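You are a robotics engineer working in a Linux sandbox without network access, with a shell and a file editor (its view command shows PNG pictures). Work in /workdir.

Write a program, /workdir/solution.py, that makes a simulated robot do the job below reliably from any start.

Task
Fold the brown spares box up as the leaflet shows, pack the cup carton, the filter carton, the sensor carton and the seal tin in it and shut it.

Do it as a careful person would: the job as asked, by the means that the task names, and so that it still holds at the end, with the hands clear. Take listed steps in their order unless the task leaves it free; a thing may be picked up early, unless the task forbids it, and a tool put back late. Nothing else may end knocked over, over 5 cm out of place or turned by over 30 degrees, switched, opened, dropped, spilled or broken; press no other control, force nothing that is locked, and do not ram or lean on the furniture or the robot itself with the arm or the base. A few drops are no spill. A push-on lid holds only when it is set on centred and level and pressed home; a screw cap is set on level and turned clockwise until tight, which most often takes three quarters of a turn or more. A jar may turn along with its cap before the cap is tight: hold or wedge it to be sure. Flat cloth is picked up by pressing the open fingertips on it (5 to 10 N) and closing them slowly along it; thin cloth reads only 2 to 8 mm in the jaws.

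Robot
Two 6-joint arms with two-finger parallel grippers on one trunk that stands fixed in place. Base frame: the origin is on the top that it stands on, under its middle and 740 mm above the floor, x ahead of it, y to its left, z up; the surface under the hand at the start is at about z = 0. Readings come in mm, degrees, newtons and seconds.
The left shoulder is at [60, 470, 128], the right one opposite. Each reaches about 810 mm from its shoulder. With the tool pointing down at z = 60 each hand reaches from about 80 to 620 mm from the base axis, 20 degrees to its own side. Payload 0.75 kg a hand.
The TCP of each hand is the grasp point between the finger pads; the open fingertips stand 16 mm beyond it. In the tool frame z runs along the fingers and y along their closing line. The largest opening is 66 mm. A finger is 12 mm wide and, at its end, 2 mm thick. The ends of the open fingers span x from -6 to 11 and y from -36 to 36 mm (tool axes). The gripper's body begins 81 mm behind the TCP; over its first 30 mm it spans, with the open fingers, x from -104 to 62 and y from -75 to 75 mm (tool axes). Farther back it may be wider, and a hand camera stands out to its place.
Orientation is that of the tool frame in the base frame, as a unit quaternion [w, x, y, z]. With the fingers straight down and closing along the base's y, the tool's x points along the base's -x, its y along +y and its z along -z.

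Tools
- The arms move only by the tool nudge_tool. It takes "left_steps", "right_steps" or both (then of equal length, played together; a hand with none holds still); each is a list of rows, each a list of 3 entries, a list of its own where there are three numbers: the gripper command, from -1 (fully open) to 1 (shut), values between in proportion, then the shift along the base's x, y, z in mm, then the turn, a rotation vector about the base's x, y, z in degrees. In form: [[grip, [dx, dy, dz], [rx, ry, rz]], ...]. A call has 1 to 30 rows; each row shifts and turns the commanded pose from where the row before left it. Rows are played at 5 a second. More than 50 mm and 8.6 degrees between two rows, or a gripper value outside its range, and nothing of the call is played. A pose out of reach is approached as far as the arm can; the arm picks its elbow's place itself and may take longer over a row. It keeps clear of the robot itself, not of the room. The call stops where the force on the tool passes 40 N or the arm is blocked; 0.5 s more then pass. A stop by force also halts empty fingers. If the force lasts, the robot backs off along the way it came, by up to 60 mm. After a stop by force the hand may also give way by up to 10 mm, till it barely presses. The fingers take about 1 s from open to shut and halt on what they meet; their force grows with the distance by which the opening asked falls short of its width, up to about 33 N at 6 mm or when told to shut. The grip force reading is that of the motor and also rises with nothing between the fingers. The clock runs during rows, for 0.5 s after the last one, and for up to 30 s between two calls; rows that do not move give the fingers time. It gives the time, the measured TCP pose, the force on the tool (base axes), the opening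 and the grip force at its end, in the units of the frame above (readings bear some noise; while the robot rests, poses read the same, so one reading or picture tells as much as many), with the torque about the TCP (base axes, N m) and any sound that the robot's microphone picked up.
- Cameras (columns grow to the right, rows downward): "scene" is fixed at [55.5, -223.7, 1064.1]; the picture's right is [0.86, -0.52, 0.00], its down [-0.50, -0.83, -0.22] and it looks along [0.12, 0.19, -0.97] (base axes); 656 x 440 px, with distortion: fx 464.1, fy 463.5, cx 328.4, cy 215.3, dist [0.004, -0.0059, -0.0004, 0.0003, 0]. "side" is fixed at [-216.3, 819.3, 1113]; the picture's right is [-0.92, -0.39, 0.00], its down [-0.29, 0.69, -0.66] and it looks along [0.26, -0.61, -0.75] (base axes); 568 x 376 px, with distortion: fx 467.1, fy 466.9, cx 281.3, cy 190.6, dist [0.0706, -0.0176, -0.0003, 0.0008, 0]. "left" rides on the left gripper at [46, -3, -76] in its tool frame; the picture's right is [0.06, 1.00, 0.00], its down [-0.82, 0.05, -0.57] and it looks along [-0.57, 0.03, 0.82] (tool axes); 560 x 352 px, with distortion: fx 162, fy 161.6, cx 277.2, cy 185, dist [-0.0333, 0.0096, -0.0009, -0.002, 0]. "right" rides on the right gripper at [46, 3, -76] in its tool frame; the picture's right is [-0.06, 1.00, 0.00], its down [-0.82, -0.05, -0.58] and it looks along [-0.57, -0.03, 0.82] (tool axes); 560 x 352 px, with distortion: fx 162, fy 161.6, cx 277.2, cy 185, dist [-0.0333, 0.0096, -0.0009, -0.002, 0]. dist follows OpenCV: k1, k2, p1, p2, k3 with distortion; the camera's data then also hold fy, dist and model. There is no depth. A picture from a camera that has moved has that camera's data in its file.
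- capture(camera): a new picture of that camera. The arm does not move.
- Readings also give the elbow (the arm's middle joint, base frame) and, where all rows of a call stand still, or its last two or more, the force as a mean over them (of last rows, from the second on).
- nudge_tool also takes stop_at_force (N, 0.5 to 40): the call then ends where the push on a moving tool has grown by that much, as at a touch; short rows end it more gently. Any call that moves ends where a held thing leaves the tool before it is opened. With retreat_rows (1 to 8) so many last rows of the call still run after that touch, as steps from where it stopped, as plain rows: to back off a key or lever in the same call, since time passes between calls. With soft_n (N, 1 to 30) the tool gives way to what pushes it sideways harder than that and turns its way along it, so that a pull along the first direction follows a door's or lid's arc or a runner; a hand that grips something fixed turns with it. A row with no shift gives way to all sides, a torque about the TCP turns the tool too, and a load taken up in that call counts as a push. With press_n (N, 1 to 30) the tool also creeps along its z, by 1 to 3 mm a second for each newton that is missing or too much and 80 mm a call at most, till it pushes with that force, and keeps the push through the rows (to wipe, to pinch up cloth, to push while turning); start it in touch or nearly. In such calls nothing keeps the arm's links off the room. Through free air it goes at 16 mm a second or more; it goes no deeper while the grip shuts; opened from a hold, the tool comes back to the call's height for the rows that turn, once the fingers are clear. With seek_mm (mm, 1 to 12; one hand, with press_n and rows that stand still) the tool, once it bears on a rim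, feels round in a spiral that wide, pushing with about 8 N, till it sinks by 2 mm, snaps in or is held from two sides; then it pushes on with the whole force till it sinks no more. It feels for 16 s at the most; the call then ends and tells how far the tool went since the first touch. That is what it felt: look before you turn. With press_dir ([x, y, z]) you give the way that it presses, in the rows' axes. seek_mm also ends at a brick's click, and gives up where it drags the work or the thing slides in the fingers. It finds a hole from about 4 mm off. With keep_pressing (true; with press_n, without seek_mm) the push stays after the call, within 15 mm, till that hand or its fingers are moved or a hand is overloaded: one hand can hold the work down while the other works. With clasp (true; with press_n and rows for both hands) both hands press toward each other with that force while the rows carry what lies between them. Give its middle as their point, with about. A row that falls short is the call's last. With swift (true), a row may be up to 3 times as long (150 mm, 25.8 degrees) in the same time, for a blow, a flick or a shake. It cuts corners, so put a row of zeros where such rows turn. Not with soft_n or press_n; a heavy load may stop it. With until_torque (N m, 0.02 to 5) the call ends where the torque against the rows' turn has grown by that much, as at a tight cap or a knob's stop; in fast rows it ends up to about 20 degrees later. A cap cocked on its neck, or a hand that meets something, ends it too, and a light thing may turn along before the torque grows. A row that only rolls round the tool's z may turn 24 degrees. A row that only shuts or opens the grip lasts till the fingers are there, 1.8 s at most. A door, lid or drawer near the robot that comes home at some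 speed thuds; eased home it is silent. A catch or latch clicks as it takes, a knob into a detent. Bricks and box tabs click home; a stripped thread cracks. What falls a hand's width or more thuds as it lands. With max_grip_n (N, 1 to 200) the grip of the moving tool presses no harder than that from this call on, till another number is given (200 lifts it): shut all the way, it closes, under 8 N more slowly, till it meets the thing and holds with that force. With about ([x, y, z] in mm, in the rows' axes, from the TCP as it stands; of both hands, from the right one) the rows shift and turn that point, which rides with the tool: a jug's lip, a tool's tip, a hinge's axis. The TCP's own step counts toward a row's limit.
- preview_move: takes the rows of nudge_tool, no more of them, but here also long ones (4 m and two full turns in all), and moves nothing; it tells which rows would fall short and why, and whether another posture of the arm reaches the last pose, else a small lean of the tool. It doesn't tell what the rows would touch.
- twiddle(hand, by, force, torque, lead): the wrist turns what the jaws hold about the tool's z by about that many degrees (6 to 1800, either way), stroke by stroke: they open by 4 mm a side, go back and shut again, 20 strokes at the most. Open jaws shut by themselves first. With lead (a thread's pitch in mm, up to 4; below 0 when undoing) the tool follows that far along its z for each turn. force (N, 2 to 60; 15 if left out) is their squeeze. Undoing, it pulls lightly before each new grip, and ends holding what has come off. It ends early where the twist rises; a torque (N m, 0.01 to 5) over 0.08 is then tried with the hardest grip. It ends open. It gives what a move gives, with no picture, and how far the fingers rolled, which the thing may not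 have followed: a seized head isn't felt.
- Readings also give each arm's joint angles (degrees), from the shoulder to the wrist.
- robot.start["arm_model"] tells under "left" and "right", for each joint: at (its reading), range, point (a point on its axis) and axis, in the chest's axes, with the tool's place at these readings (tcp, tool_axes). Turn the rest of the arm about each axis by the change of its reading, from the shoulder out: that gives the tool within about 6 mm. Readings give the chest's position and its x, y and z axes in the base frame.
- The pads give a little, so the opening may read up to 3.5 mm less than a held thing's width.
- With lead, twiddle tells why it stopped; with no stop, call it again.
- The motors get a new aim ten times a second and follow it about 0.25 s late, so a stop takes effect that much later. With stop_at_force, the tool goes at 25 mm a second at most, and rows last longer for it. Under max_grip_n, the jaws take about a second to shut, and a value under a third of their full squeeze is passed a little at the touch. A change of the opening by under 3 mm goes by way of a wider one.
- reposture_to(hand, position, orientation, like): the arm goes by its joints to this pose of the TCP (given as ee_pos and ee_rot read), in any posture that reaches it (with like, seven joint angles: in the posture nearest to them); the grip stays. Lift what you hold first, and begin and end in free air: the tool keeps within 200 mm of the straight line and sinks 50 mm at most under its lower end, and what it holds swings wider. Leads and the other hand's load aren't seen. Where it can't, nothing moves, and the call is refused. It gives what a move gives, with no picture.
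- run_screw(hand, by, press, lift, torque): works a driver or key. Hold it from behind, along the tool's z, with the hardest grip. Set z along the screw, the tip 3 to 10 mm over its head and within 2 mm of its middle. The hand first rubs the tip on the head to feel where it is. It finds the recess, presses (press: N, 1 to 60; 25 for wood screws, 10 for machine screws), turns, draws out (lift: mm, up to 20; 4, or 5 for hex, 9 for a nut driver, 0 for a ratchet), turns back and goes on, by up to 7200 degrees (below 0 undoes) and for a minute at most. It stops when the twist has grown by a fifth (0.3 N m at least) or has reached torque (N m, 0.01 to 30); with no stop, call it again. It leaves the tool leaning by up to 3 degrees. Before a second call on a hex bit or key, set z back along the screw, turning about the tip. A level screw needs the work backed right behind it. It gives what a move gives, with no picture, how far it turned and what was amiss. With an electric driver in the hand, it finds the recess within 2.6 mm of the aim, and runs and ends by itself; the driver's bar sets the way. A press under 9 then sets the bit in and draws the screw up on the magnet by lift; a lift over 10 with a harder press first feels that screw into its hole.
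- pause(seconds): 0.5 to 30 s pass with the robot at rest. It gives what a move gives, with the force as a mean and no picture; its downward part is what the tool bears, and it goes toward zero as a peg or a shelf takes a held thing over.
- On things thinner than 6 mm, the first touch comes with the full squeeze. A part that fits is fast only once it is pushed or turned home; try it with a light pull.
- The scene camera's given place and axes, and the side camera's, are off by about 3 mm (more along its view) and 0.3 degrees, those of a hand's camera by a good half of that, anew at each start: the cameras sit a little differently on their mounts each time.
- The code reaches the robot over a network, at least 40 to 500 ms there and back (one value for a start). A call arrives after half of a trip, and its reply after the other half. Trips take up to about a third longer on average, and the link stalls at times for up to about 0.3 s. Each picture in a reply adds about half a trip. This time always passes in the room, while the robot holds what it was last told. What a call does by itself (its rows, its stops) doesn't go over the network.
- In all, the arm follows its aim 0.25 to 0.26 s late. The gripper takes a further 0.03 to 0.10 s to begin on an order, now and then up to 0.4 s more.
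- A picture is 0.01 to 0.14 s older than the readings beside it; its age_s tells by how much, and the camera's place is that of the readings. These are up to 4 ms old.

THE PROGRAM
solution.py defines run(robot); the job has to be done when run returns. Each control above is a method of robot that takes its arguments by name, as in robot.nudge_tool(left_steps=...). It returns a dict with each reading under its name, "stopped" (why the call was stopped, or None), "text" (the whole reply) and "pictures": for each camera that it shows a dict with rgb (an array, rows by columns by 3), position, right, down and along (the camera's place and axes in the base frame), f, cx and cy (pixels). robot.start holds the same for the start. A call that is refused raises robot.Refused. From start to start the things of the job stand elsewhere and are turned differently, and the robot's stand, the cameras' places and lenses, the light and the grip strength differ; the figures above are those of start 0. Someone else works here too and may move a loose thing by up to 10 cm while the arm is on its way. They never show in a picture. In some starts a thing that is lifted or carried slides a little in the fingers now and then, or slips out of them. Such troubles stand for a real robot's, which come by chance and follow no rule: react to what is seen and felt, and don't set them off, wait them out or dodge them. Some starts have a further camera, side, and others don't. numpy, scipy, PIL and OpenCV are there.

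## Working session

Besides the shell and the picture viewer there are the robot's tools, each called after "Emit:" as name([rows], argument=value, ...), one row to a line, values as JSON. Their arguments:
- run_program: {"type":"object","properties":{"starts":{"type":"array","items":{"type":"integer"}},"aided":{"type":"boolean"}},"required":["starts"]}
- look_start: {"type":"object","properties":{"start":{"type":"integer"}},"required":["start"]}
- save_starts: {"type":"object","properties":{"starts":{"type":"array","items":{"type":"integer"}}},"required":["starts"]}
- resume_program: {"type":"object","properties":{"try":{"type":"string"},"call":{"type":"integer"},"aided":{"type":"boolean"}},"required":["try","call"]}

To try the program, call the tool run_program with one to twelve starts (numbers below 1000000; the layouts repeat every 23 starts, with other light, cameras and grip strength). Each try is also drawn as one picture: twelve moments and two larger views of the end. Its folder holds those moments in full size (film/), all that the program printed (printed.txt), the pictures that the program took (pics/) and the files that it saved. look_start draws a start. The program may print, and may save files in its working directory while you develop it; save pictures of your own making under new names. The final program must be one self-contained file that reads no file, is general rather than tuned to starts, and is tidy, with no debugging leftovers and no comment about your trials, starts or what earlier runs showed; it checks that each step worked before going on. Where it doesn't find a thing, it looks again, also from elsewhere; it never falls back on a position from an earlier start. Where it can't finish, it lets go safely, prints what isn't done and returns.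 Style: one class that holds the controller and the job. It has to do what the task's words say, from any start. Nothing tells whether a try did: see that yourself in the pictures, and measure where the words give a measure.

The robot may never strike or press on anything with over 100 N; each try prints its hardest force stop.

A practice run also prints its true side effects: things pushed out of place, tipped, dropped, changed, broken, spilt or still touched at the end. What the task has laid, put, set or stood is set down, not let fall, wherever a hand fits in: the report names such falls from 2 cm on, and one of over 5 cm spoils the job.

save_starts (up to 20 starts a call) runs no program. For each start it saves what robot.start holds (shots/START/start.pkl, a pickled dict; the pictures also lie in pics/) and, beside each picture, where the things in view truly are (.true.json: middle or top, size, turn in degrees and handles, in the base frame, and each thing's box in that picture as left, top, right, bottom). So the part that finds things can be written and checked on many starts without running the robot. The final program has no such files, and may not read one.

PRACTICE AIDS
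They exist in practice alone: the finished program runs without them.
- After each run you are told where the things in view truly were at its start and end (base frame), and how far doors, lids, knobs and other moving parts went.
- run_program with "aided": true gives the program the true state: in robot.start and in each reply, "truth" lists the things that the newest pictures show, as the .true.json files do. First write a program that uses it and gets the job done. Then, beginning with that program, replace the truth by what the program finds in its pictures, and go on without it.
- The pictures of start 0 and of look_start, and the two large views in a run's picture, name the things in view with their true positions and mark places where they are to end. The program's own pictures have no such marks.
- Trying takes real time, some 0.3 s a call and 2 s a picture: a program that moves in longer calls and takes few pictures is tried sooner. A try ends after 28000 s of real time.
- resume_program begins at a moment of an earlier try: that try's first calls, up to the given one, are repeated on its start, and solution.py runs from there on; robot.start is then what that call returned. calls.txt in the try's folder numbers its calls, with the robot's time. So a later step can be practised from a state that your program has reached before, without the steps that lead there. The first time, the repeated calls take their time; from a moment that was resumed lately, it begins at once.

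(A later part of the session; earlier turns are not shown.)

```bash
            return self.back_plan(closing) + [self.behind_lid(closing, 91.0, lid) for lid in (25, 40, 52, 60, 65) if lid > self.angle("lid")]

        def tucking(closing):
            lid, flap = self.angle("back") + self.angle("lid") - 90.0, self.angle("flap")
            return ([self.on_flap(closing, lid, flap, away) for away in (45.0, 5.0)]
                    + [self.on_flap(closing, lid, angle) for angle in np.linspace(flap + 5.0, 123.0, 6)]
                    + [self.on_flap(closing, angle, 123.0) for angle in (69, 73, 77, 79)]
                    + [self.on_flap(closing, 79, 123.0, away) for away in (14.0, 45.0)])

        self.withdraw("left")
        brace = self.prepare("right", backstop)
        self.move("right", brace[1:], 8.0, True)
        stops = self.prepare("left", lowering)
        closing = stops[0].finger
        self.move("left", stops[1:], 7.0)
        self.assume({"back": 90.5, "lid": 65.5, "back ear+": 90.0, "back ear-": 90.0})
        self.move("right", brace[1::-1], 12.0, True)
        tuck = self.prepare("right", tucking)
        self.move("right", tuck[1:2], 8.0, True)
        self.move("right", tuck[2:8], 3.0)
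        for lid, stop in zip((70, 74, 78, 81), tuck[8:12]):
            self.move_both(self.behind_lid(closing, 91.0, lid), stop, 3.0)
        self.move("left", [self.behind_lid(closing, 91.0, 85.0)], 3.0)
        self.move("right", tuck[12:], 4.0)
        home = self.behind_lid(closing, 91.0, 89.0)
        self.move("left", [home], 3.0)
        self.wait(4)
        self.move("left", [home._replace(point=home.point + shift, opening=OPENING) for shift in ([0.0, 3.0, 10.0], [0.0, 25.0, 70.0])], 6.0)
        self.assume({"back": 88.5, "lid": 92.0, "flap": 88.0})
        self.look("left", "right", doubtful=["lid", "flap"])
        if self.angle("back") + self.angle("lid") < 175.0 or self.angle("flap") < 65.0:
            raise Trouble("the lid is not shut")
E
cat > src/g_job.py <<'E'

    # ------------------------------------------------------------------ packing

    def spot_spare(self, name):
        """Finds a spare with the right hand's camera, else with the fixed cameras, else with these from a clear view."""
        if name in self.spares:
            share, *place = self.find_spare(name, [self.capture("right")], self.spares[name][0], 45.0)
            if share > 0.45:
                self.spares[name] = tuple(place)
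                return True
        self.spares.pop(name, None)
        self.park()
        self.survey([self.capture(camera) for camera in self.fixed])
        if name not in self.spares:
            raise Trouble(f"the {name} is not to be seen")
        return False

    def packing_plan(self, name, start, end):
        """Picks a spare up across its width with the jaws at one yaw and sets it in its berth at another."""
        origin, yaw = self.box_pose()
        source, berth = (yaw.T @ ([*self.spares[name][0], 0.0] - origin))[:2], np.array(BERTHS[name])
        width = SPARES[name][1]

        def at(point, height, angle, opening):
            return Stop(np.array([*point, height]), turn([0, 0, angle]) @ turn([180, 0, 0]), 0, opening)

        via = np.array([max((source[0] + berth[0]) / 2, -10.0), (source[1] + berth[1]) / 2])
        return [at(source, 70.0, start, OPENING), at(source, 34.0, start, width + 20.0), at(source, TRAY + 6.0, start, width + 20.0),
                at(source, TRAY + 6.0, start, width - 12.0), at(source, 50.0, start, width - 12.0),
                at(via, 72.0, (start + end) / 2, width - 12.0), at(berth, 72.0, end, width - 12.0), at(berth, CARD + 5.0, end, width - 12.0),
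                at(berth, CARD + 5.5, end, width + 6.0), at(berth, 75.0, end, width + 6.0)]

    def grips(self, name):
        """The yaws of the jaws, in the box frame, at which a spare can be taken and set down."""
        if name == "seal tin":
            return [(start, end) for start in range(-180, 180, 45) for end in (-270, -90, 90, 270) if abs(end - start) <= 135]
        yaw = (self.spares[name][1] - self.state[SLOT["box"]][2] + 90.0) % 180.0 - 90.0
        return [(yaw, 0.0), (yaw + 180.0, 180.0), (yaw, 180.0 * np.sign(yaw)), (yaw - 180.0 * np.sign(yaw), 0.0)]

    def in_berth(self, name):
        origin, yaw = self.box_pose()
        return np.abs((yaw.T @ ([*self.spares[name][0], 0.0] - origin))[:2] - BERTHS[name]).max() < 12.0

    def pack(self, name):
        """Takes a spare from where it lies and sets it down in its berth in the box."""
        self.withdraw("left", 20.0)
        if name not in self.spares:
            self.spot_spare(name)
        for _ in range(5):
            if self.in_berth(name):
                return
            grip = self.choose("right", {grip: self.packing_plan(name, *grip) for grip in self.grips(name)}, (), ())[0]
            self.let_go("right")
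            self.travel("right", self.posture("right", self.packing_plan(name, *grip)[0], True), OPENING)
            before = self.spares[name][0]
            if self.spot_spare(name) and np.linalg.norm(self.spares[name][0] - before) < 15.0:
                break
        else:
            raise Trouble(f"the {name} is not where it was seen")
        if name != "seal tin":
            grip = (grip[0] + (self.grips(name)[0][0] - grip[0] + 90.0) % 180.0 - 90.0, grip[1])
        stops, width = self.packing_plan(name, *grip), SPARES[name][1]
        self.move("right", stops[1:2], 12.0, True)
        self.settle("right", 1.5)
        self.move("right", stops[2:3], 6.0, True)
        self.move("right", stops[3:4] * 5, max_grip_n=22)
        del self.spares[name]
        self.check_grip("right", name, width)
        self.move("right", stops[4:7], 14.0, again=0)
        self.check_grip("right", name, width)
        if self.look("right") > 20.0:
            self.move("right", stops[6:7], 14.0, again=0)
        self.move("right", [stops[7]._replace(point=stops[7].point + [0.0, 0.0, 26.0])], 10.0, again=0)
        self.settle("right", 1.5)
        self.move("right", stops[7:8], 4.0, again=0)
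        self.move("right", stops[8:9] * 3, max_grip_n=200)
        self.move("right", stops[9:], 12.0, True)
        self.move("right", [stops[9]._replace(opening=OPENING)])
        origin, yaw = self.box_pose()
        self.spares[name] = ((origin + yaw @ [*BERTHS[name], 0.0])[:2], self.state[SLOT["box"]][2])
        self.spot_spare(name)
        if not self.in_berth(name):
            raise Trouble(f"the {name} does not lie in its place")

    # ------------------------------------------------------------------ the job

    def back_off(self):
        """Opens both hands a little and takes them clear of the box."""
        for hand in HANDS:
            self.let_go(hand)
            balls = self.balls(hand, self.joints[hand], self.width[hand])
            if min(self.off_card(balls, self.frames()), balls[0][:, 2].min()) < 25.0:
                self.release(hand, min(self.width[hand] + 16.0, OPENING))
        self.park()

    def attempt(self, step, arguments, creases):
        """Carries out a step. Where it goes wrong, backs off, looks at everything afresh and tries again."""
        for left in (3, 2, 1, 0):
            try:
                if left < 3:
                    self.back_off()
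                    self.loosen(box=[10.0, 10.0, 4.0])
                    self.look(doubtful=creases)
                    self.survey([self.capture(name) for name in self.fixed])
                    if step not in (self.calibrate, self.seat_box):
                        self.seat_box()
                return step(*arguments)
            except (Trouble, self.robot.Refused) as trouble:
                self.log("TROUBLE", trouble)
                if not left:
                    raise Trouble(str(trouble)) from trouble

    def steps(self):
        """The job in its order: what is to be done, by which method, and the creases that it bends."""
        yield from (("calibrate a hand", self.calibrate, (hand,), []) for hand in HANDS)
        yield "slide the blank into place", self.seat_box, (), []
        yield from (("fold a side up", self.fold_side, (sign,), ["side" + sign]) for sign in "+-")
        yield from ((f"fold a {end} ear in", self.fold_ear, (end, sign), [f"{end} ear{sign}"]) for end in ("back", "front") for sign in "+-")
        yield "fold and lock the front wall", self.fold_front, (), ["front", "rim", "inner"]
        yield "draw the box into place", self.seat_box, (), []
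        yield "raise the back wall", self.raise_back, (), ["back", "lid", "flap"]
        yield "square the back wall", self.square_back, (), ["back", "lid"]
        yield from (("fold a wing in", self.fold_wing, (sign,), ["back", "lid", "wing" + sign]) for sign in "+-")
        yield "fold the flap", self.fold_flap, (), ["back", "lid", "flap"]
        yield from ((f"pack the {name}", self.pack, (name,), []) for name in SPARES)
        yield "shut the lid", self.shut, (), ["back", "lid", "flap"]

    def run(self):
        undone = list(self.steps())
        try:
            self.begin()
            while undone:
                self.attempt(*undone[0][1:])
                undone.pop(0)
        except (Trouble, self.robot.Refused) as trouble:
            print(f"Stopped, because {trouble}. Not done: {'; '.join(step[0] for step in undone)}.")
        try:
            self.back_off()
        except (Trouble, self.robot.Refused) as trouble:
            print(f"The hands could not be taken clear: {trouble}.")


def run(robot):
    BoxJob(robot).run()
E
python3 - <<'E'
s=open('/workdir/src/a_head.py').read()
s=s.replace('TRAY = 4.0\n','''BERTHS = {"cup carton": (42.0, 24.0), "sensor carton": (42.0, -23.0), "filter carton": (-42.0, 24.0), "seal tin": (-42.0, -21.0)}
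TRAY = 4.0
''')
open('/workdir/src/a_head.py','w').write(s)
E
df -h /workdir | tail -1; du -sh runs; ls runs/032_start10/pics; head -3 runs/032_start10/calls.txt | cut -c1-200
```

```text
/dev/vda        252G  1.8G   80G   3% /
296M	runs
397_right.json
397_right.png
398_scene.json
398_scene.png
423_scene.json
423_scene.png
1 2.5 s reposture_to
2 4.5 s reposture_to
3 7.4 s nudge_tool
```

```bash
cd /workdir; ls; wc -l src/*.py dev.py mock.py hdr.py; cat hdr.py; cat res.sh
```

```text
__pycache__
dev.py
exp1.py
hdr.py
kin.py
mock.py
pics
res.sh
runs
shots
solution.py
src
start0
tmp
tools.py
   146 src/a_head.py
   231 src/b_arm.py
   280 src/c_see.py
    82 src/c_zfind.py
   185 src/d_room.py
   121 src/d_zseat.py
   195 src/e_fold.py
   160 src/f_lid.py
   144 src/g_job.py
   153 dev.py
    39 mock.py
     4 hdr.py
  1740 total
import os; os.environ['OMP_NUM_THREADS']='1'; os.environ['OPENBLAS_NUM_THREADS']='1'
import sys; sys.path.insert(0,'/workdir')
from dev import *
from kin import orient
cd /workdir; d=$(ls -d runs/* | tail -1); echo $d; cut -c1-${1:-220} $d/out.txt
```

```bash
cd /workdir; cat src/a_head.py src/b_arm.py
```

```text
"""Folds the brown spares box as its leaflet shows, packs the four spares in it and shuts it.

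Everything is worked out in a frame in which the lid of the flat blank points to the left arm;
where it points to the right arm, readings, pictures and commands are mirrored.
Box frame: origin under the middle of the floor, x across the box, y toward the lid, z up.
"""
import re
from collections import namedtuple
from itertools import product

import cv2
import numpy as np
from scipy.ndimage import map_coordinates
from scipy.spatial.distance import cdist
from scipy.spatial.transform import Rotation

HANDS = ("left", "right")
OTHER = {"left": "right", "right": "left"}
SIGN = {"left": -1, "right": 1}
MIRROR = np.diag([1.0, -1.0, 1.0])
FLANGE = np.array([[0.0, 0.0, 1.0], [0.0, 1.0, 0.0], [-1.0, 0.0, 0.0]])
LIMITS = np.radians([[-170, 170], [-50, 66], [24, 174], [-170, 170], [14, 122], [-170, 170]])
SLACK = np.radians([3.0, 3.0, 4.0, 4.0, 7.0, 4.0])
UPRIGHT = np.radians([0.0, 0.0, 90.0, 0.0, 80.0, 0.0])
REST = np.radians([52.0, -6.0, 84.0, 0.0, 95.0, 0.0])
OPENING = 66.0
TIP = np.array([3.4, 0.0, 16.0])
STIFFNESS = np.array([115.0, 360.0, 290.0, 60.0, 140.0, 30.0])
LAG = np.array([[0.2, -0.05, 0.2, 0.2, 0.2, 0.25], [-0.2, -0.75, -0.95, -0.2, -0.4, -0.1]])

# Balls (x, y, z, radius) in the tool frame that enclose a finger, from its inner face, and the rest of the hand.
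FINGER = np.array([[3, 2, 11, 5], [2, 4, 0, 9], [0, 9, -20, 14], [0, 15, -42, 21], [0, 16, -64, 23]], float)
PALM = np.array([[x, y, -92, 22] for x in (-22, 17) for y in (-57, -20, 20, 57)]
                + [[50, 0, -84, 16], [-60, 0, -118, 30], [-95, 0, -124, 32]]
                + [[0, 0, z, 40] for z in (-130, -165, -200)], float)
CARD = 3.0
TABLE = np.array([175.0, 184.0, 168.0])
SPARES = {"cup carton": (56.0, 38.0, 22.0), "sensor carton": (52.0, 32.0, 20.0),
          "filter carton": (54.0, 34.0, 20.0), "seal tin": (42.0, 42.0, 19.0)}
BERTHS = {"cup carton": (42.0, 24.0), "sensor carton": (42.0, -23.0), "filter carton": (-42.0, 24.0), "seal tin": (-42.0, -21.0)}
TRAY = 4.0

# name: (parent, first end of the crease, second end, the rest of the outline), all on the flat blank.
# Going from the first end to the second, the panel lies to the left, so a positive turn lifts it.
PANELS = {
    "floor": (None, (-96.5, -71.5), (96.5, -71.5), [(96.5, 71.5), (-96.5, 71.5)]),
    "front": ("floor", (97.0, -71.5), (-97.0, -71.5), [(-97.0, -120.0), (97.0, -120.0)]),
    "rim": ("front", (93.5, -120.0), (-93.5, -120.0), [(-93.2, -126.7), (93.2, -126.7)]),
    "inner": ("rim", (93.2, -126.7), (-93.2, -126.7), [(-90.5, -172.0), (90.5, -172.0)]),
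    "back": ("floor", (-96.0, 71.5), (96.0, 71.5), [(96.0, 119.5), (-96.0, 119.5)]),
    "lid": ("back", (-92.0, 119.5), (92.0, 119.5), [(92.0, 252.8), (-92.0, 252.8)]),
    "flap": ("lid", (-87.0, 252.8), (87.0, 252.8), [(75.0, 292.5), (-75.0, 292.5)]),
    "side+": ("floor", (96.5, 68.5), (96.5, -68.5), [(144.7, -68.5), (144.7, 68.5)]),
    "front ear+": ("side+", (142.3, -68.5), (100.0, -68.5), [(100.0, -128.3), (132.5, -128.3), (142.3, -107.0)]),
    "back ear+": ("side+", (100.0, 68.5), (142.3, 68.5), [(142.3, 103.0), (133.5, 123.5), (100.0, 123.5)]),
    "wing+": ("lid", (92.0, 244.5), (92.0, 125.5),
              [(101.0, 128.5), (112.0, 139.0), (123.0, 153.0), (132.5, 168.0), (132.5, 229.5)]),
}
PANELS.update({
    name[:-1] + "-": (parent.replace("+", "-"), (-b[0], b[1]), (-a[0], a[1]), [(-x, y) for x, y in rest[::-1]])
    for name, (parent, a, b, rest) in PANELS.items() if name.endswith("+")})
CREASES = [name for name in PANELS if name != "floor"]

# Layout of the estimated state. An arm: joint offsets, shift and turn of its foot, sag of three
# joints, shift and turn of its camera. A fixed camera: shift and turn. The box: x, y, yaw. (mm, degrees)
SPREAD = {
    "left": [1.0, 1.0, 1.0, 3.0, 2.0, 2.0, 3.0, 3.0, 1.5, 0.4, 0.4, 0.2, 0.3, 0.4, 0.2, 1.5, 1.5, 1.5, 0.2, 0.2, 0.2],
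    "scene": [3.0, 3.0, 5.0, 0.35, 0.35, 0.35],
    "box": [100.0, 100.0, 30.0],
}
SPREAD.update(right=SPREAD["left"], side=SPREAD["scene"], **{name: [0.3] for name in CREASES})
WANDER = [0.3] * 6 + [1.0] * 3 + [0.0] * 12
SLOT = {}
for _name, _spread in SPREAD.items():
    _first = sum(len(v) for v in SLOT.values())
    SLOT[_name] = np.arange(_first, _first + len(_spread))


def turn(vector):
    """Rotation matrix of a rotation vector in degrees."""
    return cv2.Rodrigues(np.radians(np.asarray(vector, float)))[0]


def turn_of(matrix):
    """Rotation vector in degrees of a rotation matrix."""
    return Rotation.from_matrix(matrix).as_rotvec(degrees=True)


def about(axis, angle):
    """Rotation matrix about the x, y or z axis (0, 1, 2) by an angle in radians."""
    c, s = np.cos(angle), np.sin(angle)
    if axis == 0:
        return np.array([[1, 0, 0], [0, c, -s], [0, s, c]])
    if axis == 1:
        return np.array([[c, 0, s], [0, 1, 0], [-s, 0, c]])
    return np.array([[c, -s, 0], [s, c, 0], [0, 0, 1]])


def unit(vector):
    vector = np.asarray(vector, float)
    return vector / (np.linalg.norm(vector, axis=-1, keepdims=True) + 1e-12)


def aim(along, closing):
    """Tool orientation with the fingers along one direction and their closing line nearest another."""
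    z = unit(along)
    y = unit(closing - np.dot(closing, z) * z)
    return np.array([np.cross(y, z), y, z]).T


def lean(across, along, closing):
    """Orientation of a tool that points down, its body leaning toward +x and +y by these angles."""
    return aim([-np.tan(np.radians(across)), -np.tan(np.radians(along)), -1.0], np.asarray(closing, float))


Stop = namedtuple("Stop", "point rotation finger opening push", defaults=[(0.0, 0.0, 0.0)])


class Trouble(Exception):
    """A step that cannot be carried out."""


class BoxJob:
    """The controller of both arms, the estimate of where everything is, and the job itself."""

    def __init__(self, robot):
        self.robot = robot
        self.mirrored = False
        spread = np.concatenate([SPREAD[name] for name in SLOT])
        self.state = np.zeros(len(spread))
        self.cover = np.diag(spread ** 2)
        self.joints, self.width, self.force = {}, {}, {}
        self.order, self.goal = {}, {}
        self.grip = {hand: OPENING for hand in HANDS}
        self.way = {hand: np.zeros(6) for hand in HANDS}
        self.lead = {hand: np.zeros(6) for hand in HANDS}
        self.lag = {hand: LAG.copy() for hand in HANDS}
        self.pushing = {hand: np.zeros(3) for hand in HANDS}
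        self.clicks = 0
        self.holding = {}
        self.gains = {}
        self.leaflet = None
        self.spares = {}
        self.fixed = [name for name in ("scene", "side") if name in robot.start["pictures"]]
        self.edges = self.edge_points()
        self.read(robot.start)

    # ------------------------------------------------------------------ kinematics

    @staticmethod
    def chain(hand, q):
        """Nominal pose of the TCP, with a point on each joint's axis and the axes."""
        s = SIGN[hand]
        shoulder = np.array([60.0, -470.0 * s, 128.0])
        r1 = about(2, s * q[0])
        r2 = r1 @ about(1, q[1])
        r3 = r2 @ about(1, q[2] - np.pi / 2)
        r4 = r3 @ about(0, s * q[3])
        r5 = r4 @ about(1, q[4])
        elbow = shoulder + r2 @ [60.0, 0.0, 300.0]
        wrist = elbow + 300.0 * r3[:, 0]
        points = np.array([shoulder, shoulder, elbow, wrist, wrist, wrist])
        axes = np.array([s * r1[:, 2], r1[:, 1], r1[:, 1], s * r3[:, 0], r4[:, 1], s * r5[:, 0]])
        return wrist + 200.0 * r5[:, 0], r5 @ about(0, s * q[5]) @ FLANGE, points, axes

    @staticmethod
    def inverse(hand, position, rotation, near):
        """Nominal joint angles for a pose of the TCP, with the wrist as near as may be to the given angles."""
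        s = SIGN[hand]
        wrist = position - 200.0 * rotation[:, 2] - [60.0, -470.0 * s, 128.0]
        upper, crank = np.hypot(60.0, 300.0), np.arctan2(60.0, 300.0)
        bend = np.arccos(np.clip((wrist @ wrist - upper ** 2 - 300.0 ** 2) / (600.0 * upper), -1.0, 1.0))
        waist = np.arctan2(wrist[1], wrist[0])
        lift = (np.arctan2(np.hypot(wrist[0], wrist[1]), wrist[2]) - crank
                - np.arctan2(300.0 * np.sin(bend), upper + 300.0 * np.cos(bend)))
        m = (about(2, waist) @ about(1, lift + bend + crank - np.pi / 2)).T @ rotation @ FLANGE.T
        options = [np.array([s * waist, lift, bend + crank, s * np.arctan2(k * m[1, 0], -k * m[2, 0]),
                             k * np.arccos(np.clip(m[0, 0], -1.0, 1.0)), s * np.arctan2(k * m[0, 1], k * m[0, 2])])
                   for k in (1, -1)]
        return min(options, key=lambda q: np.abs(q - near)[3:].sum())

    def moments(self, hand, q):
        """Lever of the arm's weight about each joint, as a share of what it is at full stretch."""
        position, rotation, points, axes = self.chain(hand, q)
        palm = position - 110.0 * rotation[:, 2]
        lever = np.cross(np.array([palm, (points[2] + points[3]) / 2, points[2]])[:, None] - points, [0, 0, -1.0])
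        lever = (lever * axes).sum(2)
        return np.array([lever[:, 1].sum() / 1450.0, lever[:2, 2].sum() / 540.0, lever[0, 4] / 90.0])

    def offsets(self, hand, q, state):
        mine = state[SLOT[hand]]
        offset = mine[:6].copy()
        offset[[1, 2, 4]] += mine[12:15] * self.moments(hand, q)
        foot = np.array([60.0, -470.0 * SIGN[hand], 0.0])
        rotation = turn(mine[9:12])
        return np.radians(offset), foot + mine[6:9] - rotation @ foot, rotation

    def tool(self, hand, q=None, state=None):
        """True pose of the TCP at these joint readings."""
        q = self.joints[hand] if q is None else q
        offset, shift, tilt = self.offsets(hand, q, self.state if state is None else state)
        position, rotation = self.chain(hand, q + offset)[:2]
        return shift + tilt @ position, tilt @ rotation

    def solve(self, hand, position, rotation, near):
        """Joint readings at which the TCP truly has this pose."""
        q = near
        for _ in range(2):
            offset, shift, tilt = self.offsets(hand, q, self.state)
            q = self.inverse(hand, tilt.T @ (position - shift), tilt.T @ rotation, q + offset) - offset
        return q

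    @staticmethod
    def within_reach(q, slack=0.0):
        return bool(np.all(q > LIMITS[:, 0] - slack * SLACK) and np.all(q < LIMITS[:, 1] + slack * SLACK))

    # ------------------------------------------------------------------ talking to the robot

    def real(self, hand):
        """The robot's own name for a hand or a camera."""
        return HANDS[1 - HANDS.index(hand)] if self.mirrored and hand in HANDS else hand

    def read(self, reply):
        flip = MIRROR if self.mirrored else np.eye(3)
        for hand in HANDS:
            name = self.real(hand)
            rotation = Rotation.from_quat(np.roll(reply[name + "_ee_rot"], -1)).as_matrix()
            q = np.radians(np.delete(reply[name + "_joint angles"], 2))
            position, axes_now, points, axes = self.chain(hand, q)
            slopes = np.vstack([np.cross(axes, position - points).T / 0.1, np.degrees(axes.T) / 0.14, np.degrees(np.eye(6)) / 0.11])
            misses = np.concatenate([(flip @ reply[name + "_ee_pos"] - position) / 0.1,
                                     turn_of(flip @ rotation @ flip @ axes_now.T) / 0.14, np.zeros(6)])
            self.joints[hand] = q + np.linalg.lstsq(slopes, misses, rcond=None)[0]
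            self.width[hand] = reply[name + "_grip_width"]
            self.force[hand] = flip @ reply[name + "_contact_force"]
        self.clicks += reply["text"].count("click")

    def reposture(self, hand, q):
        """Goes to these joint readings by the joints; afterwards the commanded pose is known exactly."""
        flip = MIRROR if self.mirrored else np.eye(3)
        position, rotation = self.chain(hand, q)[:2]
        quaternion = np.roll(Rotation.from_matrix(flip @ rotation @ flip).as_quat(), 1)
        self.read(self.robot.reposture_to(hand=self.real(hand), position=(flip @ position).tolist(),
                                          orientation=quaternion.tolist(),
                                          like=np.insert(np.degrees(q), 2, 0.0).tolist()))
        self.order[hand] = q.copy()
        self.goal[hand] = self.joints[hand].copy()
        self.way[hand] = np.zeros(6)

    def friction(self, hand, q, way):
        """By how much each joint's command has to lead it to keep it moving this way."""
        lag = self.lag[hand].copy()
        lag[:, 1] -= np.array([0.3, 2.45]) * self.moments(hand, q)[0]
        return np.radians(lag[0] * (1 + way) / 2 + lag[1] * (1 - way) / 2)

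    def yielding(self, hand, q, push):
        """By how much each joint's command has to lead it for the fingertips to push with this force."""
        position, rotation, points, axes = self.chain(hand, q)
        torque = np.cross(axes, position + rotation @ TIP - points) @ push / 1000.0
        return torque / STIFFNESS

    def row_for(self, hand, q, opening, push):
        """The robot's rows for one entry of a track, with each joint's command leading it by its friction and by the push."""
        flip = MIRROR if self.mirrored else np.eye(3)
        lead = self.yielding(hand, q, push)
        change = np.degrees(q + lead - self.goal[hand] - self.lead[hand])
        self.way[hand] = np.clip(self.way[hand] + change / 0.06, -1.0, 1.0)
        order = q + lead + self.friction(hand, q, self.way[hand])
        before, after = self.chain(hand, self.order[hand]), self.chain(hand, order)
        shift, twist = flip @ (after[0] - before[0]), turn_of(flip @ after[1] @ before[1].T @ flip)
        parts = int(max(np.linalg.norm(shift) / 49.0, np.linalg.norm(twist) / 8.5)) + 1
        self.goal[hand], self.lead[hand], self.order[hand], self.grip[hand] = q, lead, order, opening
        return [[float(np.clip(1.0 - 2.0 * opening / OPENING, -1.0, 1.0)), (shift / parts).tolist(), (twist / parts).tolist()]] * parts

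    def play(self, tracks, free=False, again=4, **options):
        """Plays tracks of (joint readings, opening, push); moves through free air teach the joints' friction."""
        before_all = dict(self.joints)
        rows, entries = {hand: [] for hand in tracks}, []
        for index in range(max(map(len, tracks.values()))):
            new = {hand: self.row_for(hand, *track[min(index, len(track) - 1)]) for hand, track in tracks.items()}
            count = max(map(len, new.values()))
            for hand, mine in new.items():
                rows[hand] += mine + [[mine[0][0], [0.0] * 3, [0.0] * 3]] * (count - len(mine))
            entries += [index] * count
        for first in range(0, len(entries), 30):
            reply = self.robot.nudge_tool(**{self.real(hand) + "_steps": mine[first:first + 30] for hand, mine in rows.items()}, **options)
            self.read(reply)
            if reply["stopped"] or "out of reach" in reply["text"]:
                self.order = dict(self.joints)
                if not again or "left the tool" not in str(reply["stopped"]):
                    self.goal, self.pushing = dict(self.joints), {hand: np.zeros(3) for hand in HANDS}
                    raise Trouble(reply["stopped"] or "a pose was out of reach")
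                row = re.search(r"row (\d+)", reply["stopped"])
                done = entries[min(first + (int(row[1]) if row else 30), len(entries)) - 1]
                rest = {hand: [(self.goal[hand], self.grip[hand], self.pushing[hand])] for hand in HANDS}
                rest.update({hand: track[min(done, len(track) - 1):] for hand, track in tracks.items()})
                return self.play(rest, False, again - 1, **options)
        for hand in tracks if free else ():
            short = np.degrees(self.goal[hand] - self.joints[hand])
            moved = np.degrees(np.abs(self.joints[hand] - before_all[hand])) > 0.1
            for row, way in enumerate((1, -1)):
                self.lag[hand][row] += 0.6 * np.clip(short, -0.6, 0.6) * (self.way[hand] == way) * (moved | (short * way > 0))

    # ------------------------------------------------------------------ moves

    def box_pose(self, state=None):
        x, y, yaw = (self.state if state is None else state)[SLOT["box"]]
        return np.array([x, y, 0.0]), about(2, np.radians(yaw))

    def place(self, point, rotation, finger=0, opening=0.0):
        """Pose of the TCP that brings a fingertip (+1, -1; 0 for the middle) to a point of the box frame."""
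        origin, yaw = self.box_pose()
        return origin + yaw @ (point - rotation @ (TIP + [0.0, finger * opening / 2, 0.0])), yaw @ rotation

    def fingertip(self, hand, finger=0):
        """Where a fingertip is, in the box frame."""
        origin, yaw = self.box_pose()
        position, rotation = self.tool(hand)
        return yaw.T @ (position + rotation @ (TIP + [0.0, finger * self.width[hand] / 2, 0.0]) - origin)

    def here(self, hand, opening):
        """The stop at which a hand stands."""
        return Stop(self.fingertip(hand), self.box_pose()[1].T @ self.tool(hand, self.goal[hand])[1], 0, opening)

    def wait(self, seconds):
        self.read(self.robot.pause(seconds=seconds))

    def track(self, hand, stops, step=12.0):
        """Rows through stops of (pose, opening, push in the base frame), in straight lines of the fingertips."""
        q, opening, push = self.goal[hand], self.grip[hand], self.pushing[hand]
        position, rotation = self.tool(hand, q)
        rows = []
        for (new_position, new_rotation), new_opening, new_push in stops:
            tip, new_tip = position + rotation @ TIP, new_position + new_rotation @ TIP
            swing = turn_of(new_rotation @ rotation.T)
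            count = int(max(np.linalg.norm(new_tip - tip) / step, np.linalg.norm(swing) / min(6.5, step / 2),
                            abs(new_opening - opening) / 14.0, np.linalg.norm(new_push - push) / 2.5)) + 1
            for share in np.arange(1, count + 1) / count:
                now = turn(swing * share) @ rotation
                q = self.solve(hand, tip + (new_tip - tip) * share - now @ TIP, now, q)
                if not self.within_reach(q, 1.0):
                    raise Trouble(f"the {self.real(hand)} hand cannot reach {np.degrees(q).round()}")
                rows.append((q, opening + (new_opening - opening) * share, push + (new_push - push) * share))
            position, rotation, opening, push = new_position, new_rotation, new_opening, new_push
        self.pushing[hand] = push
        return rows

    def move(self, hand, stops, step=12.0, free=False, **options):
        """Goes through stops of (point, rotation, finger, opening, push), all in the box frame."""
        yaw = self.box_pose()[1]
        stops = [(self.place(*stop[:4]), stop.opening, yaw @ stop.push) for stop in stops]
        self.play({hand: self.track(hand, stops, step)}, free, **options)

    def move_both(self, left, right, step=12.0):
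        """Takes each hand to a stop, both in the same time."""
        yaw = self.box_pose()[1]
        tracks = {hand: self.track(hand, [(self.place(*stop[:4]), stop.opening, yaw @ stop.push)], step)
                  for hand, stop in zip(HANDS, (left, right))}
        count = max(map(len, tracks.values()))
        self.play({hand: [track[index * len(track) // count] for index in range(count)] for hand, track in tracks.items()})

    def swing(self, hand, start, end):
        """Joint readings for the rows that take the joints straight from one posture to another."""
        poses = [self.chain(hand, start + (end - start) * share) for share in np.linspace(0.0, 1.0, 13)]
        count = int(12 * max(max(np.linalg.norm(b[0] - a[0]) / 30.0, np.linalg.norm(turn_of(b[1] @ a[1].T)) / 6.5)
                             for a, b in zip(poses, poses[1:]))) + 1
        return [start + (end - start) * share for share in np.arange(1, count + 1) / count]

    def settle(self, hand, tolerance=0.7, tries=3):
        """Corrects what friction has left of the last move through free air."""
        wanted = self.goal[hand]
        for _ in range(tries):
            (position, rotation), (aim_position, aim_rotation) = self.tool(hand), self.tool(hand, wanted)
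            if np.linalg.norm(position + rotation @ TIP - aim_position - aim_rotation @ TIP) < tolerance:
                break
            self.goal[hand] = self.joints[hand]
            self.play({hand: [(wanted, self.grip[hand], np.zeros(3))]}, free=True)
```

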